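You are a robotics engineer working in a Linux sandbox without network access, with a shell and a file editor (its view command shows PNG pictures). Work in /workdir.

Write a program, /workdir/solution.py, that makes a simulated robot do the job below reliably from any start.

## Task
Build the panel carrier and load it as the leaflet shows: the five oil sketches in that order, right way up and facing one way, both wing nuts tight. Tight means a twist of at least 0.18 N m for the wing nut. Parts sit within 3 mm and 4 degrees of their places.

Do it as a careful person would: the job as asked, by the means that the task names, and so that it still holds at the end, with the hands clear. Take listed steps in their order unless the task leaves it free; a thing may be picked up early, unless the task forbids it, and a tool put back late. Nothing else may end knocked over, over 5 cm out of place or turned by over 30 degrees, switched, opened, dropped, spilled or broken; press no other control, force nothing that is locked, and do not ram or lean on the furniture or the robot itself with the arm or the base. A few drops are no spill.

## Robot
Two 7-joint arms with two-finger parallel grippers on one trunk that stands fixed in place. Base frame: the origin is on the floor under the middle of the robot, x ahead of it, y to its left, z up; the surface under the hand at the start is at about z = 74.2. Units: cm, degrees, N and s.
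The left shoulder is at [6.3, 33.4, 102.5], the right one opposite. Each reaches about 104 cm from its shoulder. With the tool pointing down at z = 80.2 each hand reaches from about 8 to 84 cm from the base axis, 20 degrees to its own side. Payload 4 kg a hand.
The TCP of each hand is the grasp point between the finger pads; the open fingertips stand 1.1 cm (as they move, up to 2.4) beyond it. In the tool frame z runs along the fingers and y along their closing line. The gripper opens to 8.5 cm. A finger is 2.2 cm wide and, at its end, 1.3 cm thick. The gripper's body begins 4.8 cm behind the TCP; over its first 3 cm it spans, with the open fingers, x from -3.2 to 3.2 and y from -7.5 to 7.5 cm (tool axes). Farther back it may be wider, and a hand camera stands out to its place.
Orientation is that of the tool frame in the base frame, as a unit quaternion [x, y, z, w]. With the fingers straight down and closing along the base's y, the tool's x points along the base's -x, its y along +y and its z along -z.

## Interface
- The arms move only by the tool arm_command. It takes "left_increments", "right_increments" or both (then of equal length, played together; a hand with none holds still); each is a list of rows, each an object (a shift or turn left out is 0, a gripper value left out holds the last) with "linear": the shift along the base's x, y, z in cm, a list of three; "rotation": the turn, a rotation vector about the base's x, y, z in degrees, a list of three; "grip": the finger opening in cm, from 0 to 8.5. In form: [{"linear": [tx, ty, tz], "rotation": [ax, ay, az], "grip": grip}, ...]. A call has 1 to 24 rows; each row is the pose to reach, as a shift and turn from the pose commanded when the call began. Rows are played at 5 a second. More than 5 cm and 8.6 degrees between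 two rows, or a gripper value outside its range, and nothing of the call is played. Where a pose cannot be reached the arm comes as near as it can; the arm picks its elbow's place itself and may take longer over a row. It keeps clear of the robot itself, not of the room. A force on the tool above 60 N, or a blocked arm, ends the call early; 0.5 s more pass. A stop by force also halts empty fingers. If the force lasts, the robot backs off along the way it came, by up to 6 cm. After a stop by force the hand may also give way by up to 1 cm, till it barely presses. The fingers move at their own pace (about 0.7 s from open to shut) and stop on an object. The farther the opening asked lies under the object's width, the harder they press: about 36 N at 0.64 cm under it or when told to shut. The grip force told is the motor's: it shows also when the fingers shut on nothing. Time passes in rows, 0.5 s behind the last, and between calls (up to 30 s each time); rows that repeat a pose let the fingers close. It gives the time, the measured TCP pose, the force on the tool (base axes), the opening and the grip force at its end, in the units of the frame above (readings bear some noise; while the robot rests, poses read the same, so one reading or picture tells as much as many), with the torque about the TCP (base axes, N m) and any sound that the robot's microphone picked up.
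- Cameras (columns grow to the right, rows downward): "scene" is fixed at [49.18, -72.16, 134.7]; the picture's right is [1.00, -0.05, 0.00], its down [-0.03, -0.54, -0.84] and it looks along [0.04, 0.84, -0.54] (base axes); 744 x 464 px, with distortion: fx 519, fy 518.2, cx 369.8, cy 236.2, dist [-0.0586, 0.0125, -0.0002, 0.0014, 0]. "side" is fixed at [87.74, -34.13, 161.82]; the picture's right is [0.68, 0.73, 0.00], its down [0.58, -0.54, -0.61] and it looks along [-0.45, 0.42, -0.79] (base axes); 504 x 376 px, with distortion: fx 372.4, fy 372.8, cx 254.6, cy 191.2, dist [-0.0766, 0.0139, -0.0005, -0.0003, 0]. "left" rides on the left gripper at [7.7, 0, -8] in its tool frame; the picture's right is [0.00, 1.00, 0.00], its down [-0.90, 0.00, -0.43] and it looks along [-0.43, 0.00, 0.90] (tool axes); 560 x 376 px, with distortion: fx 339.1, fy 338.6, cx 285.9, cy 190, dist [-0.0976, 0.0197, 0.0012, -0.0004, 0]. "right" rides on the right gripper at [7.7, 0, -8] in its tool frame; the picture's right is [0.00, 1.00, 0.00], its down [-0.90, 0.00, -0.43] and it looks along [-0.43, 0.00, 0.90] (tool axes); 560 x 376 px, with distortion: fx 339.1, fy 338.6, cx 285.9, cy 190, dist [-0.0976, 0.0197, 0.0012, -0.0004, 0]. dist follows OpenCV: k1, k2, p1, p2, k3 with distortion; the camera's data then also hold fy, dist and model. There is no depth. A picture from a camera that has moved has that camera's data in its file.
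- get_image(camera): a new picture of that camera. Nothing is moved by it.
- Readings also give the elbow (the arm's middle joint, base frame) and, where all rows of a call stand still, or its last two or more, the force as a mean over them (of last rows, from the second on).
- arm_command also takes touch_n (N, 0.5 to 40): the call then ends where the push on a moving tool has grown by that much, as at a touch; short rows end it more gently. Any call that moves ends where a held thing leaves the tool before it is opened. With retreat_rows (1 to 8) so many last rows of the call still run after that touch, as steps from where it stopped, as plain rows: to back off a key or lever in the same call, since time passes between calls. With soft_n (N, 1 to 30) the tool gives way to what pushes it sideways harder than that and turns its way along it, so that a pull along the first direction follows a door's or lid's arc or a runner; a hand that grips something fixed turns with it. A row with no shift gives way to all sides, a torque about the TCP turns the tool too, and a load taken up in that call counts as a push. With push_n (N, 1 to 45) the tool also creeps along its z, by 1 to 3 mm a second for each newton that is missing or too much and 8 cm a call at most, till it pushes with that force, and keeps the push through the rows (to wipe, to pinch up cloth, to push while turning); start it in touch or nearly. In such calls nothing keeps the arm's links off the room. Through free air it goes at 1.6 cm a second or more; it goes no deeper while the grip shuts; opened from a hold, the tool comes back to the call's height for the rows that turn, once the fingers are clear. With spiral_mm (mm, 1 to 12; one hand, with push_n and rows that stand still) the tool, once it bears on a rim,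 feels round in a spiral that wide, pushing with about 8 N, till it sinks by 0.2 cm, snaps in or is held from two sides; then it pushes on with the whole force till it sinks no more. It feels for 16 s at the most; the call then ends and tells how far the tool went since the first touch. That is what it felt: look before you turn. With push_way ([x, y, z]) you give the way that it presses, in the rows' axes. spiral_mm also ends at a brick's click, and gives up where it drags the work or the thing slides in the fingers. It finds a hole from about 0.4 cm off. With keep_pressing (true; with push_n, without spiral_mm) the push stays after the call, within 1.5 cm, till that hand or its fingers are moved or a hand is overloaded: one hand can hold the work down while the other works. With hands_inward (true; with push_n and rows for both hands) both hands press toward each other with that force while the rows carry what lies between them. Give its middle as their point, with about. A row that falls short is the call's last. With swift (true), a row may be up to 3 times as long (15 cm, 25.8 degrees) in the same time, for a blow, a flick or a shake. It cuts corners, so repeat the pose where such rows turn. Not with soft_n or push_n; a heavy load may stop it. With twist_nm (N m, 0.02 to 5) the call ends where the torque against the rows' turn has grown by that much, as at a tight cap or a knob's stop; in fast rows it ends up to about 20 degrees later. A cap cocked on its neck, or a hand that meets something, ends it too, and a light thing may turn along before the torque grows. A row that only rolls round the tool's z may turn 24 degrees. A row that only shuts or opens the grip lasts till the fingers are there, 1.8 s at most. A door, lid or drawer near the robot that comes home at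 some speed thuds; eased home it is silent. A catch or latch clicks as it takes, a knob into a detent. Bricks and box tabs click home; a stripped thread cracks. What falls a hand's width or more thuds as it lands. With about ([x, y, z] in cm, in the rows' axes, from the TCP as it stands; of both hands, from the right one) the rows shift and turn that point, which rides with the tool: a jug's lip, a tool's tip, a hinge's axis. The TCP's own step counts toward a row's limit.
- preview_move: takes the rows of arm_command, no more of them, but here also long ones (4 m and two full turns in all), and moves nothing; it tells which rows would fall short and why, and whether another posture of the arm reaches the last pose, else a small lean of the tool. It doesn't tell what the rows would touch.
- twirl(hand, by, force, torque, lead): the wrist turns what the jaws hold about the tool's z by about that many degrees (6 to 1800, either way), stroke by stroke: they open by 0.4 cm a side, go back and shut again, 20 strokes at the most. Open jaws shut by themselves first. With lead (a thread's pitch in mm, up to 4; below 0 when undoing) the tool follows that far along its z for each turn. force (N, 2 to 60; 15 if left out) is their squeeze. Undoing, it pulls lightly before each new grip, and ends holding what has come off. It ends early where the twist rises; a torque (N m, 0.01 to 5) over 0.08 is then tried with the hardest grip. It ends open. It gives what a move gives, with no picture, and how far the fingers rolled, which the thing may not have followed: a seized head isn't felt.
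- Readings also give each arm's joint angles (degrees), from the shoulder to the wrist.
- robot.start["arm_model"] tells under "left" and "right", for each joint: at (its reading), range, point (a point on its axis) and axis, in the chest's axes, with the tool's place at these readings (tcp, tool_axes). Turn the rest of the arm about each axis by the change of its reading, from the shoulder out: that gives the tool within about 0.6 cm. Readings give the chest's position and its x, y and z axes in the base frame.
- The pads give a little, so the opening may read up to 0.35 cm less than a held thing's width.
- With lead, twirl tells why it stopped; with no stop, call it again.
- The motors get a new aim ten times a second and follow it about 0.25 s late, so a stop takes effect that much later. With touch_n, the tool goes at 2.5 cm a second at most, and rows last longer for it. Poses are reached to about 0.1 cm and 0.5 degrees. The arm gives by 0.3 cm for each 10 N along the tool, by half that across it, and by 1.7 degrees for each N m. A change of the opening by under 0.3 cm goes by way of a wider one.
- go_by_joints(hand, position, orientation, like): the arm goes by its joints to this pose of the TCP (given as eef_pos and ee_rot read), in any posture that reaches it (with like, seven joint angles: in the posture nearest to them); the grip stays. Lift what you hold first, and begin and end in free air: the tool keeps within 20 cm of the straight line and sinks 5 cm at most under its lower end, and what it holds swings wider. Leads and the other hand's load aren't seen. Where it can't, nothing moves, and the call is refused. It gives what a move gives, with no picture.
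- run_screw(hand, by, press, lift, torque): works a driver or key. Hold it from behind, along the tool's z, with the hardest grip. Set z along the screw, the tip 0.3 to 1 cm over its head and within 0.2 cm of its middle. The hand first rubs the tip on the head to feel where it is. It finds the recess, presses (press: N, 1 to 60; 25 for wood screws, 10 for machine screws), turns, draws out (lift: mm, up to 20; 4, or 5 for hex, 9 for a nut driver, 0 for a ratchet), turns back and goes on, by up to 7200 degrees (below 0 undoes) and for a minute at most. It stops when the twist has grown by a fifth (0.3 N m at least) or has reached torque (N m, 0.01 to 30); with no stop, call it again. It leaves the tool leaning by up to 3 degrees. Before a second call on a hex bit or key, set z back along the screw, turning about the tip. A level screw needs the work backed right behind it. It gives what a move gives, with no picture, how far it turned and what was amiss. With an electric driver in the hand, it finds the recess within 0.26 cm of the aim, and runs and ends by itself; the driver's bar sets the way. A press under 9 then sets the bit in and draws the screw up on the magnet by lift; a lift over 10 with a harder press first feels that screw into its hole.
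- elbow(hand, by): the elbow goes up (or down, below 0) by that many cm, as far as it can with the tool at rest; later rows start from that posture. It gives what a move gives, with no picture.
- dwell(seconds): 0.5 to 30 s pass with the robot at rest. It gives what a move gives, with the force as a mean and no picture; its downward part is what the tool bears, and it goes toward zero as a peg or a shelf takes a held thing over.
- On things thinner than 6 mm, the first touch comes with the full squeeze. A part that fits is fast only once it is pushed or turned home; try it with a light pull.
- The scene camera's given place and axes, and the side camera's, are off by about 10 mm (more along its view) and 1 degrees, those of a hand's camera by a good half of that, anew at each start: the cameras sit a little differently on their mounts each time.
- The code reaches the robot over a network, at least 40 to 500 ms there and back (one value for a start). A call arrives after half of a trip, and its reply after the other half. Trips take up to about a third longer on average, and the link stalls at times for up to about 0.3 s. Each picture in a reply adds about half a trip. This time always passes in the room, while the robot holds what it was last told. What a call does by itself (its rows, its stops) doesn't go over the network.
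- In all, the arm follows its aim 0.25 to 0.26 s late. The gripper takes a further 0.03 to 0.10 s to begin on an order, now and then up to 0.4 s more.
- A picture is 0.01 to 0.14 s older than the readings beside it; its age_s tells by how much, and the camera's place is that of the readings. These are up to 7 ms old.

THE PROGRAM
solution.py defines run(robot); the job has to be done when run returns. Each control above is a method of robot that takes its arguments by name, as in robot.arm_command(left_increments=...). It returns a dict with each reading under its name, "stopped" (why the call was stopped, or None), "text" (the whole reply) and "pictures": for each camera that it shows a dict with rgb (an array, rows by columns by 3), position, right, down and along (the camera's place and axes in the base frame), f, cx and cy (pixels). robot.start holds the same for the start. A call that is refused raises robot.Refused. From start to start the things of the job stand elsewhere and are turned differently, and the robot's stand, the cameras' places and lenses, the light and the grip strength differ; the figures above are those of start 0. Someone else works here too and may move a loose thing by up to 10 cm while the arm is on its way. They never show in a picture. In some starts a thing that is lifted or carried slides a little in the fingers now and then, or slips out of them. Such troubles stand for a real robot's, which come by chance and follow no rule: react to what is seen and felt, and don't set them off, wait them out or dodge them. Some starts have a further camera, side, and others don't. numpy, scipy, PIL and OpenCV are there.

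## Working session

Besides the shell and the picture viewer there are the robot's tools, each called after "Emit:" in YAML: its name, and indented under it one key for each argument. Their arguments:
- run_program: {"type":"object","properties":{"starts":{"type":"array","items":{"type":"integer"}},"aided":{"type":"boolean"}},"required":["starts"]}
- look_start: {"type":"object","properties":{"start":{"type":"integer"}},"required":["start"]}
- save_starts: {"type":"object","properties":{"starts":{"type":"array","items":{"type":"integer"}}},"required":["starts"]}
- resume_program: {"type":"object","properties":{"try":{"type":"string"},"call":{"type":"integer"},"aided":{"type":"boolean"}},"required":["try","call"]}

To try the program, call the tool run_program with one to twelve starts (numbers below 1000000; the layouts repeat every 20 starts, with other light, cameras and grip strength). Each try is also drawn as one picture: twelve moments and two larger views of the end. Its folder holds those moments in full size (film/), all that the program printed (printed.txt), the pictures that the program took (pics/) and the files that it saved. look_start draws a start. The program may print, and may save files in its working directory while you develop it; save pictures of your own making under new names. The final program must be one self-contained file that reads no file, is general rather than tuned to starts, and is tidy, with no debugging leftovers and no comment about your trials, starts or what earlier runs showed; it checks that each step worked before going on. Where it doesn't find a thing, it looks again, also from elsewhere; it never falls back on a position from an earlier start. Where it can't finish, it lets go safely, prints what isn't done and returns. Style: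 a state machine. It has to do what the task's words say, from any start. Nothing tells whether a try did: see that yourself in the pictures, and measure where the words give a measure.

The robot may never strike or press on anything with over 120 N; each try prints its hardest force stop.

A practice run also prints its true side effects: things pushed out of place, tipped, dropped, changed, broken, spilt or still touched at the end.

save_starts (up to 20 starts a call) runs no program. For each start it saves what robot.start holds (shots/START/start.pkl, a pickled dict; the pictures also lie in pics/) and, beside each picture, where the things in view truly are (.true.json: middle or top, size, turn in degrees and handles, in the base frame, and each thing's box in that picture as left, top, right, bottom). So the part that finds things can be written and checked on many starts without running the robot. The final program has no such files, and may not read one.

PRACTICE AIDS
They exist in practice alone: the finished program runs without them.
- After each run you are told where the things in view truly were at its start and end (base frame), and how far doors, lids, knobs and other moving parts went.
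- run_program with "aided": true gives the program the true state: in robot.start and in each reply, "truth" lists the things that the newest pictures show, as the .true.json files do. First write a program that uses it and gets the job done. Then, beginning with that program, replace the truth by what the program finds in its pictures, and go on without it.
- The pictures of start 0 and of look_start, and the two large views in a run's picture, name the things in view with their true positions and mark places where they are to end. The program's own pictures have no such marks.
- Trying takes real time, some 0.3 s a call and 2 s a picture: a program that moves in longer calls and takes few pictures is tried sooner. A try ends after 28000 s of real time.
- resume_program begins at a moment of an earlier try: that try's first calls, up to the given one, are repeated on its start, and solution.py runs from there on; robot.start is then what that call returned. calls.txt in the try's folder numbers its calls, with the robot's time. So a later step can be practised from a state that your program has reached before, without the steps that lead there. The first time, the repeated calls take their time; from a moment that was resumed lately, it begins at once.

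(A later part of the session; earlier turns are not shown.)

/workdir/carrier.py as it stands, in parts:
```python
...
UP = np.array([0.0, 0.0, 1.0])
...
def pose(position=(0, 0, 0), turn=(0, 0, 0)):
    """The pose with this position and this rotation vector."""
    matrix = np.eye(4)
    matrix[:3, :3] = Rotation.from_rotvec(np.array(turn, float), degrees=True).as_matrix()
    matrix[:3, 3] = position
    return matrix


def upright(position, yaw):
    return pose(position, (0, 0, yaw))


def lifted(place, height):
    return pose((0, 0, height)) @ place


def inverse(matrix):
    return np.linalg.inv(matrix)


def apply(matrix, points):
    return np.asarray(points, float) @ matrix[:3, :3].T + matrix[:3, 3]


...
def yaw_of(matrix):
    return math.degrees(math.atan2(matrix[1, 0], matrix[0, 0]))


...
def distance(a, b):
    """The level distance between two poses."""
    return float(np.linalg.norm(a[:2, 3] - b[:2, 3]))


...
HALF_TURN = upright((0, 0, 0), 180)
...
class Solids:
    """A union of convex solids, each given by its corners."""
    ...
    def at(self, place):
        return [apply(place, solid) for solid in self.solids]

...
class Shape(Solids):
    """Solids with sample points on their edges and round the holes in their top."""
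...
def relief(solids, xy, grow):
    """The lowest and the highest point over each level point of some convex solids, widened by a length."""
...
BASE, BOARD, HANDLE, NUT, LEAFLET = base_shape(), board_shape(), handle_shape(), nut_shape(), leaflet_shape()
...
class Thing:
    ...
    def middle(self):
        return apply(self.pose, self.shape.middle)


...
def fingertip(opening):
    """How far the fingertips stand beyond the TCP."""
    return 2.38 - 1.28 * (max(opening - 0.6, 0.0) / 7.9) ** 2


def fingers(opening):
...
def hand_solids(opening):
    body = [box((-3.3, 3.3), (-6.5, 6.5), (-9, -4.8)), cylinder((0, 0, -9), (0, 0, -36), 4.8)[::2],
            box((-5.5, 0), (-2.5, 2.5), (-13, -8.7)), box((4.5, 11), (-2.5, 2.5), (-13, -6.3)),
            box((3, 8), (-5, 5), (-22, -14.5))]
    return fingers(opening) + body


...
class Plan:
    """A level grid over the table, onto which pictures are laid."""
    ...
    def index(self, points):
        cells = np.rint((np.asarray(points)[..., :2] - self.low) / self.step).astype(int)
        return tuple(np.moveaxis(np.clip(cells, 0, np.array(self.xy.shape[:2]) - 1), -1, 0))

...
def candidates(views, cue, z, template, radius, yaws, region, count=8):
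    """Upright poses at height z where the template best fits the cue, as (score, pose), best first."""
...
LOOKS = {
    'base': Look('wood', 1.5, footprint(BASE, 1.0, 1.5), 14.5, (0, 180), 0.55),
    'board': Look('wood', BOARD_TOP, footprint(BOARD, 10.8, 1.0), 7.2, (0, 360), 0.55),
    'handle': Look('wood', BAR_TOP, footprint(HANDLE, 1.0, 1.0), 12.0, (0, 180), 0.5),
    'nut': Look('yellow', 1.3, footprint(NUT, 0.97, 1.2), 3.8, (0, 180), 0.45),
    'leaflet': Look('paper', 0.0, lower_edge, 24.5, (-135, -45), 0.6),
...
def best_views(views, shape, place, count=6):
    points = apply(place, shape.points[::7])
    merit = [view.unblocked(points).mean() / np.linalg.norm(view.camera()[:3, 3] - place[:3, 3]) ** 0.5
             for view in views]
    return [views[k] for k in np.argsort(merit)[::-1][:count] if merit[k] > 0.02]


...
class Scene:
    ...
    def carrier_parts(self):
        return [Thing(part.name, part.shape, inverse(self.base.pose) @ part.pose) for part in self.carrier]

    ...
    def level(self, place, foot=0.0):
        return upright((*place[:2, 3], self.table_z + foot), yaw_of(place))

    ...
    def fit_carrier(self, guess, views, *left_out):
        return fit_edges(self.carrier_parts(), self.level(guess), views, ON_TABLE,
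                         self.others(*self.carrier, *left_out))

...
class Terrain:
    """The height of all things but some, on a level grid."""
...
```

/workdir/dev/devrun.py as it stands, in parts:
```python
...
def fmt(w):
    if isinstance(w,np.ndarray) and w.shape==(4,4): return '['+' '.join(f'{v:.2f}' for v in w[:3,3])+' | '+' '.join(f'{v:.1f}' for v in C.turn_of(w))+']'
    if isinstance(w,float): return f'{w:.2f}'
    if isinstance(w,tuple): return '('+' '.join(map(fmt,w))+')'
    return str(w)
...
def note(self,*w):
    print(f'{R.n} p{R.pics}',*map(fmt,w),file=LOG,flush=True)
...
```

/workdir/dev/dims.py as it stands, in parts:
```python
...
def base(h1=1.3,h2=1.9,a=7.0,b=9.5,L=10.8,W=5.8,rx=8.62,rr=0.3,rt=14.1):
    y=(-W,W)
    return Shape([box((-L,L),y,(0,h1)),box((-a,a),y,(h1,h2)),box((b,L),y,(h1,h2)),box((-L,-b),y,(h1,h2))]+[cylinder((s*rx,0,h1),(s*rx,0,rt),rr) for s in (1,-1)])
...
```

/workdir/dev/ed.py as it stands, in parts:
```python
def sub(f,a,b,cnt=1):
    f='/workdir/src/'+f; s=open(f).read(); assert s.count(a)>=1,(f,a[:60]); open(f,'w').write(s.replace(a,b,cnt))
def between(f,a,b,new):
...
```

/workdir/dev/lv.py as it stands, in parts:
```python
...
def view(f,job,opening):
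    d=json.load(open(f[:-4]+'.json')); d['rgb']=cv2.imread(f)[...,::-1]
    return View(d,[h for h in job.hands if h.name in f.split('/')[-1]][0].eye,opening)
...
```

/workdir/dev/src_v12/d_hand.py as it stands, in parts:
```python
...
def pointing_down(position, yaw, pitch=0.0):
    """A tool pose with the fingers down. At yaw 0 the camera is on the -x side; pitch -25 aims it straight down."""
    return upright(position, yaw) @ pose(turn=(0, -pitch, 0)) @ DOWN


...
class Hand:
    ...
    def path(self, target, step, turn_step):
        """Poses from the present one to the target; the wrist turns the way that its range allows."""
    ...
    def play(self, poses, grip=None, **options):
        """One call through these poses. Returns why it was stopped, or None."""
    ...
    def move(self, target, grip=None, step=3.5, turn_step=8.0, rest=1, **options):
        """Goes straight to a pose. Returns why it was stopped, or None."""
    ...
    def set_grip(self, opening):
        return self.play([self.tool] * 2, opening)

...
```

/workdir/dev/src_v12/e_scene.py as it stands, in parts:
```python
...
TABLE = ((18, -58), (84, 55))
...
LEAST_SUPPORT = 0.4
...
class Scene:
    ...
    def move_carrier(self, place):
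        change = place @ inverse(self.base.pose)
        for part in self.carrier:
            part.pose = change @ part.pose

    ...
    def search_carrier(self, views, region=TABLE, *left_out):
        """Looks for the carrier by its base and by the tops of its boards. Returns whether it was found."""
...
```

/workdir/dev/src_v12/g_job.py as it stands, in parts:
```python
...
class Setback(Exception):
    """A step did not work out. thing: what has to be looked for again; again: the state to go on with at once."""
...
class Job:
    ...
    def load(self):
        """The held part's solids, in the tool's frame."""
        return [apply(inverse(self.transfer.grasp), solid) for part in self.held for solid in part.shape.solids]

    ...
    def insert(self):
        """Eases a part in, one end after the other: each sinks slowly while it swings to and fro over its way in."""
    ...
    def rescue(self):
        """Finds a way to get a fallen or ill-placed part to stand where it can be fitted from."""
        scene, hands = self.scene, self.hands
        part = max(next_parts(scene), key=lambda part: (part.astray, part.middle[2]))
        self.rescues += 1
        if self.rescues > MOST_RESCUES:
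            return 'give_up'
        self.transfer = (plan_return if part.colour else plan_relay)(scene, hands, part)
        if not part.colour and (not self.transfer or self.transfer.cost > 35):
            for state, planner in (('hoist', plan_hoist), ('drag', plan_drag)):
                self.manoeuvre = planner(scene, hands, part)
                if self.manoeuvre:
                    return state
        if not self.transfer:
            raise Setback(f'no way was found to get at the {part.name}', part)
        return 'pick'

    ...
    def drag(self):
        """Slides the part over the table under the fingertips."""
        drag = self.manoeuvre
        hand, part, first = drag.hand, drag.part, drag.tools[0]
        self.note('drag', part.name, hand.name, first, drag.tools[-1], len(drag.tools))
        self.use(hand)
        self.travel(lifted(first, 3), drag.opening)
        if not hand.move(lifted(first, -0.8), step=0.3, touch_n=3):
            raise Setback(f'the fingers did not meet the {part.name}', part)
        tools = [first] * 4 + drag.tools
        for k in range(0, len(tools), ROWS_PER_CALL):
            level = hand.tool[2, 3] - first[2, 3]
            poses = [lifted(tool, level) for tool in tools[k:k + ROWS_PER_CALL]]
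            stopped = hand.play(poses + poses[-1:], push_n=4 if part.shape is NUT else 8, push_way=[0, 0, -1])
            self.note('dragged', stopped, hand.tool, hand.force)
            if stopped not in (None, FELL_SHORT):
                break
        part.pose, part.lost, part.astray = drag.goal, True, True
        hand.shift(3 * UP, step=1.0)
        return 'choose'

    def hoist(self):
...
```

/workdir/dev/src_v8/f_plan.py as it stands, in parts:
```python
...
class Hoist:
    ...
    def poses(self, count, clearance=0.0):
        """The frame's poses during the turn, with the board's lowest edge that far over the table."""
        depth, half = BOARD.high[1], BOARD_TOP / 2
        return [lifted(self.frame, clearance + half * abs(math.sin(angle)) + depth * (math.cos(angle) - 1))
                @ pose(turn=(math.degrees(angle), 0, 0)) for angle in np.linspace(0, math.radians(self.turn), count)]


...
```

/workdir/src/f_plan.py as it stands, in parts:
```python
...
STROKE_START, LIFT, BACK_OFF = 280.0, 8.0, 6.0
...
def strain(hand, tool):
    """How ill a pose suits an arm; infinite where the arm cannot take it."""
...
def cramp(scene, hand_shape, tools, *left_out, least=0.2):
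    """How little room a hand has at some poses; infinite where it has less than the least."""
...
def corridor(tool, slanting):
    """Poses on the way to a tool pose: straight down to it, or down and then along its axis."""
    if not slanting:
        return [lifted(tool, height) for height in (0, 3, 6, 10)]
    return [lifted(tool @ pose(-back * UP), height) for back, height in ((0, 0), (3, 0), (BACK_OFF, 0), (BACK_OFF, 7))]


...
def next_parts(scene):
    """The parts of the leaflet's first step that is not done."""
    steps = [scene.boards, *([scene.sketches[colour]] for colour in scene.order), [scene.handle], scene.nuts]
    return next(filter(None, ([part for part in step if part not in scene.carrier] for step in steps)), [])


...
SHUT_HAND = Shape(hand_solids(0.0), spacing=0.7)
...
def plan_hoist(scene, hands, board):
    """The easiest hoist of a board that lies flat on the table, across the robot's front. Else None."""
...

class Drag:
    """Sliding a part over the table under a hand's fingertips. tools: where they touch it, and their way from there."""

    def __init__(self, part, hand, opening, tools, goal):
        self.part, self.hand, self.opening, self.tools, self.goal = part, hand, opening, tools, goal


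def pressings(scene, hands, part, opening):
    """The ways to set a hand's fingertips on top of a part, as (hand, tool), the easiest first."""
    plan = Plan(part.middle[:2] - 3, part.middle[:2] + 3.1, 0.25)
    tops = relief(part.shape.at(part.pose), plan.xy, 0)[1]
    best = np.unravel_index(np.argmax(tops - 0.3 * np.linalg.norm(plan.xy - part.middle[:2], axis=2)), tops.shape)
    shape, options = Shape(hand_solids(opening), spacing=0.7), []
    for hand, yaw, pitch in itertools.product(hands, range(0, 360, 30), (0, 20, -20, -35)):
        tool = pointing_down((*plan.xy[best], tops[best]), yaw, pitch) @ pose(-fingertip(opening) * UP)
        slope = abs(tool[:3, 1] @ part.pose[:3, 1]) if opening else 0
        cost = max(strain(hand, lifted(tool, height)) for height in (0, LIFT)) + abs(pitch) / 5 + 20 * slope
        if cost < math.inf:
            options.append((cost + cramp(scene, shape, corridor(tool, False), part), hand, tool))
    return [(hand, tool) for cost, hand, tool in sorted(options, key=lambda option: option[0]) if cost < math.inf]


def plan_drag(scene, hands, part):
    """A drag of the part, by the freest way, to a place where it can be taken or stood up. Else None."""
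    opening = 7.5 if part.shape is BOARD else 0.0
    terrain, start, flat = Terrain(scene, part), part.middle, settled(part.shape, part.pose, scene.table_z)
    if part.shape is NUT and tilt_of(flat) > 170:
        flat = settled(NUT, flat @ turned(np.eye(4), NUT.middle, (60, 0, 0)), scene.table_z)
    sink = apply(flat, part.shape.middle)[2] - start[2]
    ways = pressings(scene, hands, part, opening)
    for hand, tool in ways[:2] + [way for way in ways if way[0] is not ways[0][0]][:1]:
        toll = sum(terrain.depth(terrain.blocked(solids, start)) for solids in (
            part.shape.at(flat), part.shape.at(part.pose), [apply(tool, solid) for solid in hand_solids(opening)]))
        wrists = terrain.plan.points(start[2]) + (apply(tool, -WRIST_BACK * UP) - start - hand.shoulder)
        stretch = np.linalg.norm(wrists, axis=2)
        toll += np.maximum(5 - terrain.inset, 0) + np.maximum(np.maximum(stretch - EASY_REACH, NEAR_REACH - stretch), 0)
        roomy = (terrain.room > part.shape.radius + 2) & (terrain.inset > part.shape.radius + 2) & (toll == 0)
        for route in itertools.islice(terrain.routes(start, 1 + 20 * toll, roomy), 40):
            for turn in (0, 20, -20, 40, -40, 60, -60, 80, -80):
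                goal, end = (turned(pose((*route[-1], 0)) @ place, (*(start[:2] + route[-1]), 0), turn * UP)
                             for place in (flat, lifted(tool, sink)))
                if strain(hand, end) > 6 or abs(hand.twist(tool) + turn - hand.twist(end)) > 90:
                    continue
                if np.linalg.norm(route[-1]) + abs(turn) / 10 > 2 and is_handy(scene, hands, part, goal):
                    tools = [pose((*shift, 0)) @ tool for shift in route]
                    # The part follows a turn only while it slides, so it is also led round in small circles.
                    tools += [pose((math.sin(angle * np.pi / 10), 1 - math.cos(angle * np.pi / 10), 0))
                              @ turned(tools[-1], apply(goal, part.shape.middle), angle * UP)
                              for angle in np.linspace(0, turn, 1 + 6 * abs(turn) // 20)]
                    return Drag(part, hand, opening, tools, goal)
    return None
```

View /tmp/m.png

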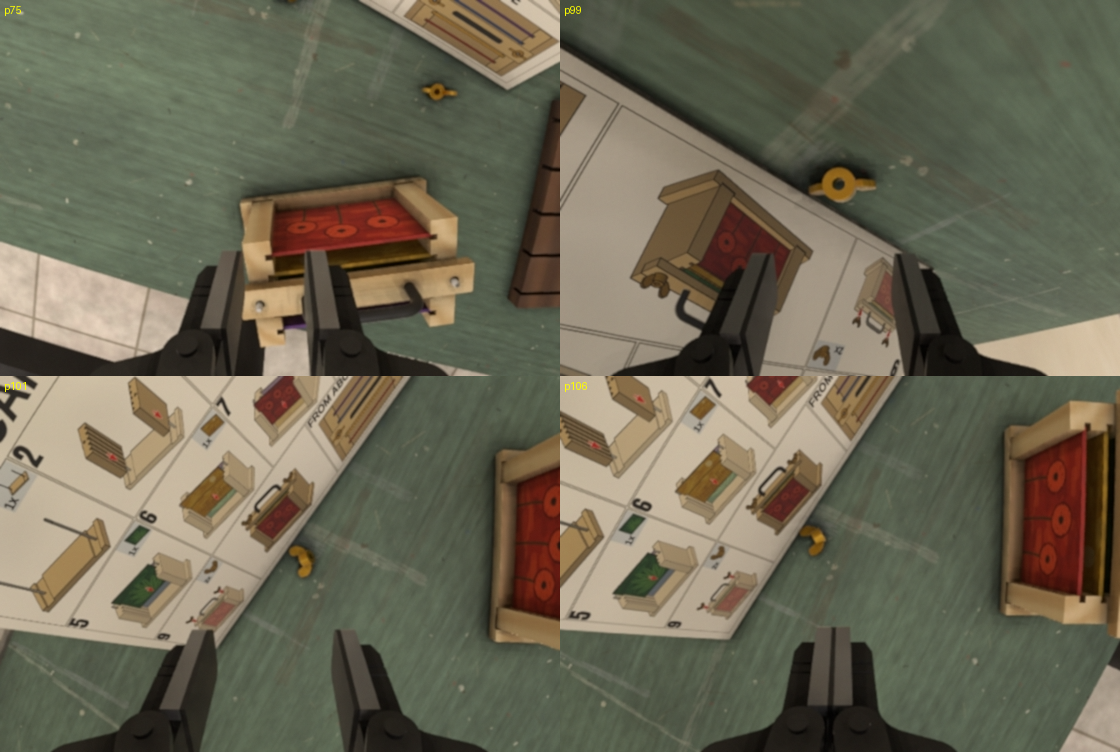

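```bash
cd /workdir; python - <<'E'
def rep(f,a,b):
    p='/workdir/src/'+f; s=open(p).read()
    assert s.count(a)==1,(f,a,s.count(a)); open(p,'w').write(s.replace(a,b))
p='/workdir/src/f_plan.py'; s=open(p).read()
i=s.index('class Drag:'); j=s.index("    terrain, start, flat = Terrain(scene, part)")
s=s[:i]+'''class Drag:
    """Sliding a part over the table, under a hand's fingertips or pinched between them.

    tools: where they meet it, and their way from there.
    """

    def __init__(self, part, hand, opening, pinching, tools, goal):
        self.part, self.hand, self.opening, self.pinching = part, hand, opening, pinching
        self.tools, self.goal = tools, goal


def pressings(scene, part, opening):
    """Tool poses with the fingertips on top of a part, each with a cost."""
    plan = Plan(part.middle[:2] - 3, part.middle[:2] + 3.1, 0.25)
    tops = relief(part.shape.at(part.pose), plan.xy, 0)[1]
    best = np.unravel_index(np.argmax(tops - 0.3 * np.linalg.norm(plan.xy - part.middle[:2], axis=2)), tops.shape)
    for yaw, pitch in itertools.product(range(0, 360, 30), (0, 20, -20, -35)):
        tool = pointing_down((*plan.xy[best], tops[best]), yaw, pitch) @ pose(-fingertip(opening) * UP)
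        slope = abs(tool[:3, 1] @ part.pose[:3, 1]) if opening else 0
        yield tool, abs(pitch) / 5 + 20 * slope


def pinchings(scene, nut):
    """Tool poses with the fingertips just over the table on both sides of a nut, each with a cost."""
    for yaw, pitch, shift in itertools.product(range(0, 360, 15), (0, 15, -15, 30, -30), (0, -0.6, 0.6)):
        tool = pointing_down(nut.middle, yaw, pitch) @ pose((shift, 0, 0))
        spare = apply(tool, SHUT_HAND.corners)[:, 2].min() - scene.table_z - 0.1
        tool = tool @ pose(spare / -tool[2, 2] * UP)
        inside = min(1.1 - abs(shift), fingertip(0) - apply(inverse(tool), nut.middle)[2])
        askew = abs((tool[:3, 1] @ nut.pose[:3, 0]) * (np.cross(tool[:3, 1], UP) @ nut.pose[:3, 0]))
        yield tool, abs(pitch) / 5 + 10 * askew - 12 * inside


def approaches(scene, hands, part, opening, tools):
    """Those of some tool poses with costs that a hand can come down to, as (hand, tool), the easiest first."""
    shape, options = Shape(hand_solids(opening), spacing=0.7), []
    for hand, (tool, cost) in itertools.product(hands, tools):
        cost += max(strain(hand, lifted(tool, height)) for height in (0, LIFT))
        cost += 6 * sum(distance(tool, tried) < 1.5 and np.abs(tool - tried)[:3, :3].max() < 0.4
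                        for tried in scene.failed_takes)
        if cost < math.inf:
            options.append((cost + cramp(scene, shape, corridor(tool, False), part), hand, tool))
    return [(hand, tool) for cost, hand, tool in sorted(options, key=lambda option: option[0]) if cost < math.inf]


def plan_drag(scene, hands, part, pinching=False):
    """A drag of the part, by the freest way, to a place where it can be taken or stood up. Else None."""
    opening = 7.5 if part.shape is BOARD else 4.8 * pinching
'''+s[j:]
s=s.replace("    ways = pressings(scene, hands, part, opening)\n","    meetings = pinchings(scene, part) if pinching else pressings(scene, part, opening)\n    ways = approaches(scene, hands, part, opening, meetings)\n")
s=s.replace("return Drag(part, hand, opening, tools, goal)","return Drag(part, hand, opening, pinching, tools, goal)")
open(p,'w').write(s)
rep('g_job.py',"""            for state, planner in (('hoist', plan_hoist), ('drag', plan_drag)):
                self.manoeuvre = planner(scene, hands, part)
                if self.manoeuvre:
                    return state
""","""            self.manoeuvre = plan_hoist(scene, hands, part)
            if self.manoeuvre:
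                return 'hoist'
            # A nut may skid from under the fingertips, so pinching it and pressing on it take turns.
            for pinching in sorted({False, part.shape is NUT}, reverse=self.rescues % 2 == 0):
                self.manoeuvre = plan_drag(scene, hands, part, pinching)
                if self.manoeuvre:
                    return 'drag'
""")
rep('g_job.py','''        """Slides the part over the table under the fingertips."""''','''        """Slides the part over the table, under the fingertips or between them."""''')
rep('g_job.py',"""        if not hand.move(lifted(first, -0.8), step=0.3, touch_n=3):
            raise Setback(f'the fingers did not meet the {part.name}', part)
""","""        self.scene.failed_takes.append(first)
        if drag.pinching:
            hand.move(first, step=0.3, touch_n=3)
            hand.set_grip(0)
            hand.shift(0.3 * UP, rest=0)
            options = {'touch_n': 8}
        elif hand.move(lifted(first, -0.8), step=0.3, touch_n=3):
            options = {'push_n': 4 if part.shape is NUT else 8, 'push_way': [0, 0, -1]}
        else:
            raise Setback(f'the fingers did not meet the {part.name}', part)
""")
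rep('g_job.py',"stopped = hand.play(poses + poses[-1:], push_n=4 if part.shape is NUT else 8, push_way=[0, 0, -1])\n            self.note('dragged', stopped, hand.tool, hand.force)",
"stopped = hand.play(poses + poses[-1:], **options)\n            self.note('dragged', stopped, hand.tool, hand.force, hand.opening)")
rep('g_job.py',"""        part.pose, part.lost, part.astray = drag.goal, True, True
""","""        part.pose, part.lost, part.astray = drag.goal, True, True
        if drag.pinching:
            hand.set_grip(drag.opening)
""")
E
grep -n "failed_takes" src/*.py; sed -n '/^def distance/,/^$/p;/^def pointing_down/,/^$/p;/^def fingertip/,/^$/p' src/*.py; sed -n '/    def play/,/    def roll/p' src/d_hand.py; cat dev/hook0.sh; sh dev/build.sh; cat > dev/t_pinch.py <<'E'
import sys,time; sys.path.insert(0,'/workdir/dev')
import devrun as D; C=D.C; import numpy as np
for f in ('s0500_rescue','s0545_rescue','s0620_rescue'):
    job,st,n=D.load(f'/workdir/runs/067_start117/{f}.pkl')
    part=C.next_parts(job.scene)[0]
    for pin in (True,False):
        t=time.time(); d=C.plan_drag(job.scene,job.hands,part,pin)
        print(f,job.rescues,pin,d and (d.hand.name,D.fmt(d.tools[0]),D.fmt(d.tools[-1]),len(d.tools),D.fmt(C.inverse(d.tools[0])@C.pose(part.middle))),round(time.time()-t,1))
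E
python dev/t_pinch.py
```

```text
src/e_scene.py:62:        self.failed_takes = []
src/f_plan.py:158:        cost += 15 * sum(np.abs(tool - failed).max() < 0.25 for failed in scene.failed_takes)
src/f_plan.py:399:                        for tried in scene.failed_takes)
src/g_job.py:50:                    self.scene.failed_takes.append(self.transfer.take())
src/g_job.py:542:        self.scene.failed_takes.append(first)
def distance(a, b):
    """The level distance between two poses."""
    return float(np.linalg.norm(a[:2, 3] - b[:2, 3]))

def fingertip(opening):
    """How far the fingertips stand beyond the TCP."""
    return 2.38 - 1.28 * (max(opening - 0.6, 0.0) / 7.9) ** 2

def pointing_down(position, yaw, pitch=0.0):
    """A tool pose with the fingers down. At yaw 0 the camera is on the -x side; pitch -25 aims it straight down."""
    return upright(position, yaw) @ pose(turn=(0, -pitch, 0)) @ DOWN

    def play(self, poses, grip=None, **options):
        """One call through these poses. Returns why it was stopped, or None."""
        rows = increments(self.tool, poses)
        if grip is not None:
            for row in rows:
                row['grip'] = min(float(grip), 8.5)
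        self.reading = self.robot.arm_command(**{self.name + '_increments': rows}, **options)
        stopped = self.reading['stopped']
        miss = inverse(poses[-1]) @ self.tool
        if not stopped and (np.linalg.norm(miss[:3, 3]) > 0.8 or np.linalg.norm(turn_of(miss)) > 3):
            stopped = FELL_SHORT
        return stopped

    def move(self, target, grip=None, step=3.5, turn_step=8.0, rest=1, **options):
        """Goes straight to a pose. Returns why it was stopped, or None."""
        poses = self.path(target, step, turn_step)
        calls = math.ceil(len(poses) / ROWS_PER_CALL)
        for k in range(calls):
            part = poses[k * len(poses) // calls:(k + 1) * len(poses) // calls]
            stopped = self.play(part + part[-1:] * (rest if k == calls - 1 else 0), grip, **options)
            if stopped:
                return stopped
        return None

    def shift(self, by, **options):
        return self.move(pose(by) @ self.tool, **options)

    def roll(self, by, step, **options):
# usage: hook0.sh hookfile   (from the start)
cd /workdir; sh dev/build.sh
printf "import sys\nsys.path[:0]=['/workdir','/workdir/dev']\nimport devrun, $1\ndef run(robot):\n    devrun.main(robot,None,$1.hook)\n" > solution.py
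s0500_rescue 1 True ('left', '[77.23 10.56 76.92 | 168.8 -45.2 22.2]', '[73.67 8.80 76.92 | -176.5 -15.4 -23.2]', 19, '[0.00 -0.00 2.05 | -168.8 45.2 -22.2]') 7.3
s0500_rescue 1 False ('left', '[76.74 10.20 78.39 | 166.5 -44.6 29.4]', '[73.52 8.21 78.39 | -174.9 -15.3 -30.8]', 19, '[-0.45 -0.56 3.51 | -166.5 44.6 -29.4]') 1.8
s0545_rescue 4 True ('left', '[77.29 10.62 76.92 | 168.8 -45.2 22.2]', '[73.73 8.89 76.92 | -176.5 -15.4 -23.2]', 19, '[-0.00 0.00 1.90 | -168.8 45.2 -22.2]') 6.8
s0545_rescue 4 False ('left', '[77.01 10.53 78.15 | 166.5 -44.6 29.4]', '[73.57 8.64 78.15 | -174.9 -15.3 -30.8]', 19, '[-0.40 -0.22 3.12 | -166.5 44.6 -29.4]') 1.8
s0620_rescue 9 True ('left', '[77.09 10.98 76.92 | 168.8 -45.2 22.2]', '[73.46 8.83 76.92 | -176.5 -15.4 -23.2]', 19, '[0.60 -0.00 2.06 | -168.8 45.2 -22.2]') 5.9
s0620_rescue 9 False ('left', '[77.35 10.58 78.15 | 166.5 -44.6 29.4]', '[73.92 8.69 78.15 | -174.9 -15.3 -30.8]', 19, '[-0.40 -0.22 3.12 | -166.5 44.6 -29.4]') 1.5
```

```bash
cd /workdir; ls dev/*.sh; cat dev/res*.sh 2>/dev/null | head -12; sed -n '498,502p' runs/067_start117/calls.txt; head -2 runs/067_start117/calls.txt; printf "import sys\nsys.path.insert(0,'/workdir/dev')\nimport devrun\ndef run(robot):\n    devrun.main(robot,'/workdir/runs/067_start117/s0500_rescue.pkl')\n" > solution.py
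```

```text
dev/build.sh
dev/final.sh
dev/hook.sh
dev/hook0.sh
dev/log.sh
dev/usedev.sh
498 1220.8 s get_image
499 1224.6 s arm_command
500 1224.9 s get_image
501 1241.7 s arm_command
502 1248.6 s arm_command
1 4.5 s arm_command
2 6.8 s arm_command
```

Emit:
resume_program:
  try: "067_start117"
  call: 500
  aided: true

```text
start 117: the program ran to its end; ended at 1939 s after 216 calls; force stops 0; side effects: none; picture: runs/068_start117/film.png
truly, at the start (base frame, cm): carrier base middle [53.4, -3.6, 81.3], turned -64.0 degrees; grooved end board middle [50.1, 18.3, 79.6], turned 102.0 degrees; grooved end board middle [51.0, 27.4, 79.6], turned -100.0 degrees; purple oil sketch middle [60.5, -33.2, 79.8], turned -73.0 degrees; blue oil sketch middle [71.2, -29.9, 79.8], turned -73.0 degrees; green oil sketch middle [55.1, -34.9, 79.8], turned -73.0 degrees; yellow oil sketch middle [76.5, -28.3, 79.8], turned -73.0 degrees; red oil sketch middle [65.8, -31.6, 79.8], turned -73.0 degrees; carrying handle middle [67.1, 25.6, 76.7], turned 108.0 degrees; wing nut middle [69.6, 10.1, 75.3], turned -41.0 degrees; wing nut middle [72.9, -8.2, 75.3], turned 103.0 degrees; slotted drying stand middle [65.8, -31.6, 75.4], turned -73.0 degrees
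truly, at the end (base frame, cm): carrier base middle [52.6, -4.5, 81.3], turned -60.0 degrees; grooved end board middle [48.5, 2.5, 81.0], turned 120.0 degrees; grooved end board middle [56.6, -11.6, 81.0], turned -60.0 degrees; purple oil sketch middle [49.1, -6.5, 81.0], turned 120.0 degrees; blue oil sketch middle [50.8, -5.6, 81.0], turned 120.0 degrees; green oil sketch middle [52.6, -4.5, 81.0], turned 120.0 degrees; yellow oil sketch middle [54.3, -3.5, 81.0], turned 120.0 degrees; red oil sketch middle [56.0, -2.5, 81.0], turned 120.0 degrees; carrying handle middle [52.6, -4.5, 88.9], turned 120.0 degrees; wing nut middle [65.8, 0.4, 75.3], turned 149.0 degrees; wing nut middle [56.9, -12.0, 88.8], turned 58.0 degrees
carry: the carrier is not where it was
search: the carrier was not found nearby
search: the carrier was not found nearby
search: the carrier was not found nearby
search: the carrier was not found nearby
search: the carrier was not found nearby
search: the carrier was not found nearby
search: the nut left the fingers
carry: the carrier is not where it was
search: the carrier was not found nearby
Not done: nut not fitted
```

```bash
cd /workdir; cp dev/final_v12.py solution.py; grep -v -E "== (choose|rescue|recover)|facing" runs/068_start117/log.txt | cut -c1-170 | head -75; sed -n '/def search_carrier/,/def search_loose/p' src/e_scene.py
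```

```text
500 p0 resume diff [0.45 0.17 -1.06 | -0.3 -0.3 172.4]
500 p0 resume diff [0.08 -0.96 -0.72 | 0.7 -1.0 -5.5]
500 p0 == drag t=0 real=1292
500 p0 drag nut left [77.23 10.56 76.92 | 168.8 -45.2 22.2] [73.67 8.80 76.92 | -176.5 -15.4 -23.2] 19
506 p0 dragged None [73.69 10.83 77.27 | 178.3 -0.2 23.5] [ 0.3 -0.6  1. ] 0.00
507 p0 dragged None [73.63 8.73 77.11 | -176.3 -15.7 -23.3] [ 0.  -0.2 -0.1] 0.00
509 p0 == search t=1266 real=1321
518 p4 hunt nut (0.73 0.54  75) (0.48 0.50  69) (0.75 0.57  142) (0.79 0.54  75) (0.75 0.57  144) (0.81 0.64  99) (0.19 0.41  139) (0.49 0.39  10) (0.77 0.71  95) (0.29 0
518 p4 search nut [75.60 0.40 75.45 | 67.5 113.9 69.1] [76.47  0.87 74.94] astray 
518 p4 == drag t=1284 real=1357
518 p4 drag nut left [75.27 1.03 78.42 | 166.5 -44.6 29.4] [74.01 2.51 78.42 | -153.6 -71.6 -27.1] 30
522 p4 dragged fell short [72.62 4.76 76.86 | -176.4 -5.0 -31.6] [0.8 1.8 4.9] 0.00
523 p4 dragged None [73.66 2.48 76.87 | -153.7 -71.8 -27.2] [-1.7  1.9  4.4] 0.00
524 p4 == search t=1329 real=1389
533 p8 hunt nut (0.90 0.71  80) (0.24 0.42  58) (0.84 0.50  140) (0.91 0.67  78) (0.87 0.48  137) (0.17 0.41  54) (0.89 0.61 R 90) (0.32 0.38 R 0) (-0.04 0.47 R 180) (0.9
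533 p8 search nut [75.37 0.82 75.09 | -89.1 35.9 -61.0] [76.36  1.36 75.09] astray 
533 p8 == drag t=1346 real=1424
533 p8 drag nut left [75.98 1.36 76.95 | 173.9 -0.0 46.6] [71.27 3.13 76.95 | -139.3 -80.4 -37.3] 27
539 p8 dragged None [71.82 3.79 77.57 | -165.1 -34.1 -43.4] [-2.8 -0.4  4.2] 1.99
540 p8 dragged None [71.33 3.31 77.57 | -138.9 -80.8 -37.4] [-1.  -0.1  3.7] 1.99
542 p8 == search t=1403 real=1467
551 p12 hunt nut (0.96 0.46  50) (0.19 0.39  94) (0.99 0.54  126) (0.97 0.48  50) (0.99 0.54  126) (0.20 0.46  91) (0.97 0.58 R 118) (0.26 0.47 R 118) (0.49 0.41 R 0) (0.
551 p12 search nut [72.16 3.85 75.45 | 15.9 -147.8 -89.7] [71.95  4.82 74.94] astray 
551 p12 == pick t=1419 real=1490
551 p12 transfer nut left [72.16 3.85 75.45 | 15.9 -147.8 -89.7] [71.60 6.20 74.64 | 28.0 -0.0 0.0] [0.00 2.08 1.59 | 83.7 83.7 -58.6] 7.25
554 p13 loose nut [-0.02 0.09 0.16 | -0.0 5.3 -2.8] 0.59 0.00
558 p14 loose nut [0.05 -0.01 -0.02 | 0.0 0.7 -0.4] 0.51 0.00
558 p14 loose nut [-0.02 0.01 0.02 | -0.0 -0.9 0.5] 0.52 0.00
561 p14 gripped None 3.70 35.00 [-0.02 0.01 -0.00 | 0.0 0.1 -0.2]
561 p14 == lift t=1454 real=1512
562 p14 lifted None [-0.4  1.2 -0.2] 34.80
562 p14 == set_down t=1458 real=1516
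568 p14 lower stopped in row 10 (left hand): the force on the tool changed by as much as was asked; the commanded pose now lies on the row's line, as far along as the too
568 p14 == release t=1481 real=1539
570 p14 == search t=1484 real=1541
579 p18 hunt nut (0.66 0.77  17) (0.33 0.43  108) (0.66 0.79  16) (0.45 0.40  125) (0.09 0.40  87) (0.63 0.56  113) (0.36 0.44  58) (-0.05 0.53  89) (0.64 0.80 R 0) (-0.0
579 p18 search nut [71.84 6.30 74.24 | 0.0 0.0 4.1] [71.84  6.3  75.36]  
579 p18 == pick t=1501 real=1566
579 p18 transfer nut left [71.84 6.30 74.24 | 0.0 0.0 4.1] [8.62 0.00 13.16 | 0.0 0.0 -50.0] [0.00 -0.00 3.53 | -180.0 0.0 0.0] 5.05
582 p19 loose nut [-0.03 -0.06 0.00 | 0.0 0.0 -0.5] 0.85 0.79
586 p20 loose nut [-0.03 0.01 0.00 | 0.0 0.0 -0.3] 0.66 0.51
586 p20 loose nut [0.01 -0.00 0.00 | 0.0 0.0 0.0] 0.75 0.67
589 p20 gripped None 0.41 31.20 [0.00 -0.18 -0.02 | -0.6 -0.1 0.4]
590 p21 held [0.01 -0.04 0.00 | -0.0 0.0 -0.0] 0.64 0.20
590 p21 == lift t=1538 real=1595
591 p21 lifted None [-0.1 -0.8  0.1] 31.60
591 p21 == carry t=1543 real=1598
594 p22 slide [-0.00 -0.00 -0.07 | -0.0 0.0 0.0] 0.71 0.46
594 p22 carrier [-0.13 0.21 0.01 | -0.0 0.0 -1.5] 0.19 0.18
594 p22 SETBACK carry the carrier is not where it was
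595 p22 == search t=1550 real=1606
597 p23 slide [-0.00 -0.01 -0.06 | 0.0 0.0 -0.0] 0.69 0.48
599 p24 slide [0.00 -0.01 -0.04 | -0.0 -0.0 -0.0] 0.70 0.43
601 p25 slide [0.00 0.03 -0.07 | 0.0 0.0 0.0] 0.62 0.26
603 p26 slide [-0.00 -0.04 -0.17 | -0.0 0.0 -0.0] 0.67 0.43
603 p26 SETBACK search the carrier was not found nearby
603 p26 == search t=1564 real=1642
605 p27 slide [0.00 -0.01 -0.19 | -0.0 0.0 -0.0] 0.80 0.53
607 p28 slide [-0.00 0.04 -0.16 | 0.0 0.0 0.0] 0.65 0.38
609 p29 slide [-0.00 -0.03 -0.13 | -0.0 0.0 -0.0] 0.74 0.47
611 p30 slide [0.00 0.01 -0.41 | 0.0 0.0 -0.0] 0.78 0.51
611 p30 SETBACK search the carrier was not found nearby
611 p30 == search t=1593 real=1696
613 p31 slide [0.00 0.01 0.00 | 0.0 0.0 -0.0] 0.76 0.50
615 p32 slide [0.00 -0.00 -0.27 | 0.0 -0.0 -0.0] 0.75 0.44
617 p33 slide [-0.00 -0.03 1.17 | -0.0 0.0 -0.0] 0.58 0.28
619 p34 slide [-0.00 -0.02 0.30 | -0.0 0.0 -0.0] 0.54 0.70
619 p34 SETBACK search the carrier was not found nearby
619 p34 == search t=1625 real=1750
621 p35 slide [0.00 -0.00 0.00 | 0.0 0.0 -0.0] 0.58 0.84
623 p36 slide [0.00 0.01 -0.27 | 0.0 -0.0 0.0] 0.49 0.52
625 p37 slide [0.00 0.04 -1.62 | 0.0 0.0 0.0] 0.70 0.40
627 p38 slide [0.00 0.01 0.12 | 0.0 -0.0 -0.0] 0.65 0.38
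627 p38 SETBACK search the carrier was not found nearby
627 p38 == search t=1656 real=1795
    def search_carrier(self, views, region=TABLE, *left_out):
        """Looks for the carrier by its base and by the tops of its boards. Returns whether it was found."""
        fits = []
        for shape, name in ((BASE, 'base'), (BOARD, 'board')):
            look, parts = LOOKS[name], [part for part in self.carrier_parts() if part.shape is shape]
            if not parts:
                continue
            z = self.table_z + parts[0].pose[2, 3] + look.level
            for _, place in candidates(views, look.cue, z, look.template, look.radius, look.yaws, region, count=3):
                for turn in (np.eye(4), HALF_TURN):
                    guess = self.level(place @ inverse(parts[0].pose) @ turn)
                    fit = self.fit_carrier(guess, best_views(views, BASE, guess), *left_out)
                    if fit.support > LEAST_SUPPORT + 0.1:
                        turned = abs(yaw_of(inverse(self.base.pose) @ fit.pose))
                        fits.append((fit.support - 0.03 * turned / 180, fit.pose))
        if fits:
            self.move_carrier(max(fits, key=lambda entry: entry[0])[1])
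        return bool(fits)

    def search_loose(self, things, views, region=TABLE):
```

```bash
cd /workdir; grep -n "^LEAST_SUPPORT\|LEAST_SUPPORT =" src/*.py; cat dev/lv.py | head -30; sed -n '/    def fit_carrier/,/^$/p;/    def carrier_parts/,/^$/p;/    def move_carrier/,/^$/p' src/e_scene.py; sed -n '/^def best_views/,/^$/p' src/*.py; ls runs/068_start117/pics | grep png | sed -n '20,34p' | tr '\n' ' '; ls runs/068_start117/*.pkl | xargs -n1 basename | sed -n '26,50p' | tr '\n' ' '; tail -32 runs/068_start117/log.txt | grep -v -E "slide|== (choose|rescue|recover)|facing" | cut -c1-150
```

```text
src/e_scene.py:10:LEAST_SUPPORT = 0.4
import sys, json, glob
sys.path[:0]=['/workdir','/workdir/dev']
from carrier import *
import devrun
from devrun import fmt, load
def rundir(n): return glob.glob(f'/workdir/runs/{n:03d}_*')[0]
def state(n,call):
    return load(sorted(glob.glob(f'{rundir(n)}/s{call:04d}_*.pkl'))[-1])[0]
def pics(n): return sorted(glob.glob(rundir(n)+'/pics/*.png'),key=lambda f:int(f.split('/')[-1].split('_')[0]))
def view(f,job,opening):
    d=json.load(open(f[:-4]+'.json')); d['rgb']=cv2.imread(f)[...,::-1]
    return View(d,[h for h in job.hands if h.name in f.split('/')[-1]][0].eye,opening)
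def draw(v,parts,place,others=(),sc=2,im=None,col=(0,0,255)):
    if im is None: im=cv2.resize(v.rgb[...,::-1],None,fx=sc,fy=sc,interpolation=cv2.INTER_CUBIC)
    p=edge_samples(parts,place,v,others)[:,:3]
    for q in (v.project(apply(place,p))+.5)*sc-.5: cv2.circle(im,(int(round(q[0])),int(round(q[1]))),1,col,-1)
    return im
def rd(tag): return glob.glob(f'/workdir/runs/{tag}')[0]
def hp(tag):
    """hand pictures of a run; index = p number in log"""
    P=sorted(glob.glob(rd(tag)+'/pics/*.png'),key=lambda f:int(f.split('/')[-1].split('_')[0]))
    n0=sum(1 for f in P[:4] if ('scene' in f or 'side' in f))+2
    return [None]+P[n0:]
def st(tag,call):
    F=sorted(glob.glob(rd(tag)+'/s[0-9]*.pkl')); F=[f for f in F if int(f.split('/')[-1][1:5])<=call]
    return load(max(F,key=lambda f:(int(f.split('/')[-1][1:5]),os.path.getmtime(f))))[0]
import os
def mont(ims,cols,out='a',sc=1):
    ims=[cv2.resize(i,None,fx=sc,fy=sc,interpolation=cv2.INTER_AREA) for i in ims]
    H=max(i.shape[0] for i in ims);W=max(i.shape[1] for i in ims); rows=(len(ims)+cols-1)//cols
    def carrier_parts(self):
        return [Thing(part.name, part.shape, inverse(self.base.pose) @ part.pose) for part in self.carrier]

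    def move_carrier(self, place):
        change = place @ inverse(self.base.pose)
        for part in self.carrier:
            part.pose = change @ part.pose

    def fit_carrier(self, guess, views, *left_out):
        return fit_edges(self.carrier_parts(), self.level(guess), views, ON_TABLE,
                         self.others(*self.carrier, *left_out))

def best_views(views, shape, place, count=6):
    points = apply(place, shape.points[::7])
    merit = [view.unblocked(points).mean() / np.linalg.norm(view.camera()[:3, 3] - place[:3, 3]) ** 0.5
             for view in views]
    return [views[k] for k in np.argsort(merit)[::-1][:count] if merit[k] > 0.02]

638_left.png 642_left.png 646_left.png 650_left.png 653_left.png 655_left.png 657_left.png 659_left.png 662_left.png 664_left.png 666_left.png 668_left.png 670_left.png 672_left.png 674_left.png s0591_carry.pkl s0594_recover.pkl s0595_search.pkl s0603_recover.pkl s0603_search.pkl s0611_recover.pkl s0611_search.pkl s0619_recover.pkl s0619_search.pkl s0627_recover.pkl s0627_search.pkl s0635_recover.pkl s0635_search.pkl s0643_recover.pkl s0643_search.pkl s0646_recover.pkl s0648_search.pkl s0657_choose.pkl s0657_pick.pkl s0657_rescue.pkl s0668_lift.pkl s0669_set_down.pkl s0674_release.pkl s0676_choose.pkl s0676_search.pkl 676 p53 == search t=1822 real=1979
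685 p57 hunt nut (0.65 0.70  52) (0.66 0.62  112) (0.45 0.57  71) (0.55 0.40  53) (0.59 0.37  98) (0.52 0.35  138) (0.81 0.44  26) (0.59 0.44  102) (0
685 p57 search nut [65.95 0.62 74.24 | 0.0 0.0 149.5] [65.95  0.62 75.36]  
685 p57 == pick t=1838 real=2000
685 p57 transfer nut left [65.95 0.62 74.24 | 0.0 0.0 149.5] [8.62 0.00 13.16 | 0.0 0.0 130.0] [-0.00 0.00 3.53 | 0.0 180.0 0.0] 2.96
688 p58 loose nut [0.05 0.01 0.00 | 0.0 0.0 -0.4] 0.83 0.72
692 p59 loose nut [0.02 -0.01 0.00 | 0.0 0.0 -0.2] 0.73 0.54
692 p59 loose nut [-0.01 0.01 0.00 | 0.0 0.0 0.0] 0.78 0.65
695 p59 gripped None 0.40 31.40 [-0.06 0.04 -0.01 | 0.2 -0.0 -0.0]
696 p60 held [-0.04 0.03 0.00 | 0.0 0.0 -0.0] 0.56 0.14
696 p60 == lift t=1871 real=2018
697 p60 lifted None [-0.7 -0.4 -0.2] 31.20
697 p60 == carry t=1876 real=2024
700 p61 carrier [0.23 0.18 0.01 | -0.0 -0.0 -2.0] 0.18 0.12
700 p61 SETBACK carry the carrier is not where it was
700 p61 == search t=1881 real=2031
708 p65 SETBACK search the carrier was not found nearby
708 p65 == give_up t=1897 real=2066
708 p65 == put_back t=1897 real=2066
708 p65 == set_down t=1897 real=2066
712 p65 lower stopped in row 11 (left hand): the force on the tool changed by as much as was asked; the commanded pose now lies on the row's line, as 
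712 p65 == release t=1929 real=2095
714 p65 == finish t=1933 real=2097
716 p65 == end t=1939 real=2101
```

```bash
cd /workdir; cat > dev/t_car.py <<'E'
from lv import *
import time
job=load('/workdir/runs/068_start117/s0595_search.pkl')[0]; sc=job.scene
P=sorted(glob.glob('/workdir/runs/068_start117/pics/*.png'),key=lambda f:int(f.split('/')[-1].split('_')[0]))
print(len(P),[p.split('/')[-1] for p in P[:3]]); P=[None]+P[-65:]
print(fmt(sc.base.pose))
true=upright((52.6,-4.5,sc.table_z),-60)
if abs(yaw_of(inverse(sc.base.pose)@true))>90: true=true@HALF_TURN
for a in (23,27,62):
    views=[view(P[k],job,0.4) for k in range(a,a+4)]
    for v in views: v.fingers=Solids(v.fingers.solids+job.load())
    for name,g in (('true',true),('old',sc.base.pose)):
        f=sc.fit_carrier(g,views,*job.held); print(a,name,fmt(inverse(true)@f.pose),fmt(f.support),fmt(f.cross_support))
    centre=np.r_[sc.base.middle[:2],0]; region=centre[:2]-25,centre[:2]+25
    if a==62: continue
    for shape,name in ((BASE,'base'),(BOARD,'board')):
        look,parts=LOOKS[name],[p for p in sc.carrier_parts() if p.shape is shape]
        z=sc.table_z+parts[0].pose[2,3]+look.level
        for s,place in candidates(views,look.cue,z,look.template,look.radius,look.yaws,region,count=3):
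            for turn in (np.eye(4),HALF_TURN):
                g=sc.level(place@inverse(parts[0].pose)@turn); f=sc.fit_carrier(g,best_views(views,BASE,g),*job.held)
                if distance(g,true)<5: print('   ',name,fmt(s),fmt(inverse(true)@g),fmt(inverse(true)@f.pose),fmt(f.support),fmt(f.cross_support))
                else: print('    far',fmt(f.support),fmt(f.cross_support))
E
cd dev; timeout 120 python t_car.py 2>&1 | tail -50
```

```text
66 ['552_left.png', '564_left.png', '567_left.png']
[53.35 -3.74 74.24 | -0.0 0.0 114.6]
23 true [-0.11 0.07 0.05 | 0.0 0.1 -0.1] 0.64 0.60
23 old [-0.11 0.07 0.05 | 0.0 0.1 -0.1] 0.64 0.59
    far 0.25 0.28
    far 0.17 0.12
    far 0.12 0.13
    far 0.14 0.12
    far 0.15 0.03
    far 0.14 0.07
    far 0.13 0.23
    far 0.12 0.23
    far 0.14 0.22
    far 0.12 0.16
    far 0.12 0.22
    far 0.12 0.22
27 true [-0.13 0.08 0.05 | 0.0 0.1 -0.1] 0.65 0.59
27 old [0.27 -0.52 -0.00 | -0.0 0.0 -5.3] 0.22 0.21
    far 0.24 0.26
    far 0.20 0.16
    far 0.12 0.05
    far 0.11 0.03
    far 0.15 0.04
    far 0.15 0.04
    far 0.13 0.24
    far 0.14 0.23
    far 0.12 0.21
    far 0.13 0.23
    far 0.13 0.19
    far 0.15 0.23
62 true [-0.12 0.07 0.06 | 0.0 0.0 -0.1] 0.63 0.56
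62 old [0.31 -0.61 0.00 | -0.0 0.0 -5.6] 0.22 0.19
```

```bash
cd /workdir; sed -n '/^LOOKS/,/^$/p' src/e_scene.py | cut -c1-160; python - <<'E'
p='/workdir/src/e_scene.py'; s=open(p).read()
i=s.index('    def search_carrier('); j=s.index('        if fits:\n            self.move_carrier(max(fits')
s=s[:i]+'''    def search_carrier(self, views, region=TABLE, *left_out):
        """Looks for the carrier by the parts that show from above, and round where it was. Returns whether it is there."""
        guesses, fits = [], []
        for shape, name in ((BASE, 'base'), (BOARD, 'board'), (HANDLE, 'handle')):
            look, parts = LOOKS[name], [part for part in self.carrier_parts() if part.shape is shape]
            if not parts:
                continue
            z = self.table_z + parts[0].pose[2, 3] + look.level
            for _, place in candidates(views, look.cue, z, look.template, look.radius, look.yaws, region, count=3):
                guesses += [place @ inverse(parts[0].pose) @ turn for turn in (np.eye(4), HALF_TURN)]
        if len(self.carrier) > 1:
            shifts = [(0, 0), (2, 0), (-2, 0), (0, 1.5), (0, -1.5)]
            guesses += [self.base.pose @ upright((*shift, 0), yaw) for shift in shifts for yaw in (0, 7, -7)]
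        for guess in map(self.level, guesses):
            fit = self.fit_carrier(guess, best_views(views, BASE, guess), *left_out)
            if fit.support > LEAST_SUPPORT + 0.1:
                turned = abs(yaw_of(inverse(self.base.pose) @ fit.pose))
                fits.append((fit.support - 0.03 * turned / 180, fit.pose))
'''+s[j:]
s=s.replace("Looks for the carrier by the parts that show from above, and round where it was. Returns whether it is there.","Looks for the carrier by what shows from above, and round where it was. Returns whether it was found.")
open(p,'w').write(s)
E
sh dev/build.sh; cat > dev/t_car.py <<'E'
from lv import *
import time
P=sorted(glob.glob('/workdir/runs/068_start117/pics/*.png'),key=lambda f:int(f.split('/')[-1].split('_')[0])); P=[None]+P[-65:]
for a,off in eval(sys.argv[1]):
    job=load('/workdir/runs/068_start117/s0595_search.pkl')[0]; sc=job.scene
    true=upright((52.6,-4.5,sc.table_z),120)
    sc.move_carrier(sc.base.pose@upright((off[0],off[1],0),off[2]))
    views=[view(P[k],job,0.4) for k in range(a,a+4)]
    for v in views: v.fingers=Solids(v.fingers.solids+job.load())
    c=sc.base.middle[:2]; t=time.time()
    print(a,off,sc.search_carrier(views,(c-25,c+25),*job.held),fmt(inverse(true)@sc.base.pose),round(time.time()-t,1),flush=True)
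E
cd dev; (timeout 100 python t_car.py "[(27,(0,0,0)),(62,(7,-6,20))]" & timeout 100 python t_car.py "[(62,(0,0,0)),(23,(-5,7,-15))]"; wait) 2>&1 | tail
```

```text
LOOKS = {
    'base': Look('wood', 1.5, footprint(BASE, 1.0, 1.5), 14.5, (0, 180), 0.55),
    'board': Look('wood', BOARD_TOP, footprint(BOARD, 10.8, 1.0), 7.2, (0, 360), 0.55),
    'handle': Look('wood', BAR_TOP, footprint(HANDLE, 1.0, 1.0), 12.0, (0, 180), 0.5),
    'nut': Look('yellow', 1.3, footprint(NUT, 0.97, 1.2), 3.8, (0, 180), 0.45),
    'leaflet': Look('paper', 0.0, lower_edge, 24.5, (-135, -45), 0.6),
    **{colour: Look(colour, SKETCH_TOP, top_edge, 10.0, (0, 360), 0.5, SLOT_Z, IN_STAND) for colour in HUES},
}

27 (0, 0, 0) True [-0.13 0.08 0.05 | 0.0 0.1 -0.1] 58.0
62 (0, 0, 0) True [-0.12 0.07 0.06 | 0.0 0.0 -0.1] 61.5
```

```bash
cd /workdir; (cd dev; OMP_NUM_THREADS=1 OPENBLAS_NUM_THREADS=1 timeout 110 python t_car.py "[(62,(7,-6,20)),(23,(-5,7,-15))]" > /tmp/tc.txt 2>&1 &) ; sleep 3; sed -i 's/failed_takes/tried/g' src/*.py; sed -i 's/for tried in scene.tried)/for earlier in scene.tried)/; s/distance(tool, tried) < 1.5 and np.abs(tool - tried)/distance(tool, earlier) < 1.5 and np.abs(tool - earlier)/' src/f_plan.py; grep -n -w "tried" src/*.py | cut -c1-170; sed -n 48,63p src/e_scene.py; sh dev/build.sh; cd dev; OMP_NUM_THREADS=1 OPENBLAS_NUM_THREADS=1 timeout 110 python -u mock.py 0.03 5 | tail -2 | cut -c1-200; cat /tmp/tc.txt; cd ..; awk 'length>120 {print FILENAME":"FNR}' src/*.py | wc -l; diff -r src dev/src_v12 | grep -c '^[<>]'
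```

```text
src/e_scene.py:62:        self.tried = []
src/f_plan.py:158:        cost += 15 * sum(np.abs(tool - failed).max() < 0.25 for failed in scene.tried)
src/f_plan.py:399:                        for earlier in scene.tried)
src/g_job.py:50:                    self.scene.tried.append(self.transfer.take())
src/g_job.py:542:        self.scene.tried.append(first)
class Scene:
    """The things of the job. The carrier is the base with all that has been fitted to it."""

    def __init__(self, table_z):
        self.table_z, self.outline = table_z, None
        self.base, self.handle = Thing('base', BASE, np.eye(4)), Thing('handle', HANDLE)
        self.leaflet = Thing('leaflet', LEAFLET)
        self.boards = [Thing('board', BOARD) for _ in range(2)]
        self.nuts = [Thing('nut', NUT) for _ in range(2)]
        self.sketches = {colour: Thing(colour, SKETCH) for colour in HUES}
        self.stand, self.table = Thing('stand', STAND), Thing('table', None, np.eye(4))
        self.sought = [*self.boards, self.handle, self.leaflet, *self.sketches.values(), *self.nuts]
        self.things = [self.base, self.stand, *self.sought]
        self.carrier, self.order, self.slots = [self.base], None, {}
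        self.tried = []

The carrier is built and loaded, both nuts tight.
5 368 {'survey': 1, 'choose': 13, 'pick': 12, 'lift': 11, 'carry': 11, 'thread_board': 2, 'seat': 8, 'release': 8, 'check': 8, 'recover': 2, 'search': 2, 'gauge': 7, 'insert': 6, 'start_nut': 2, 'stra
5
103
```

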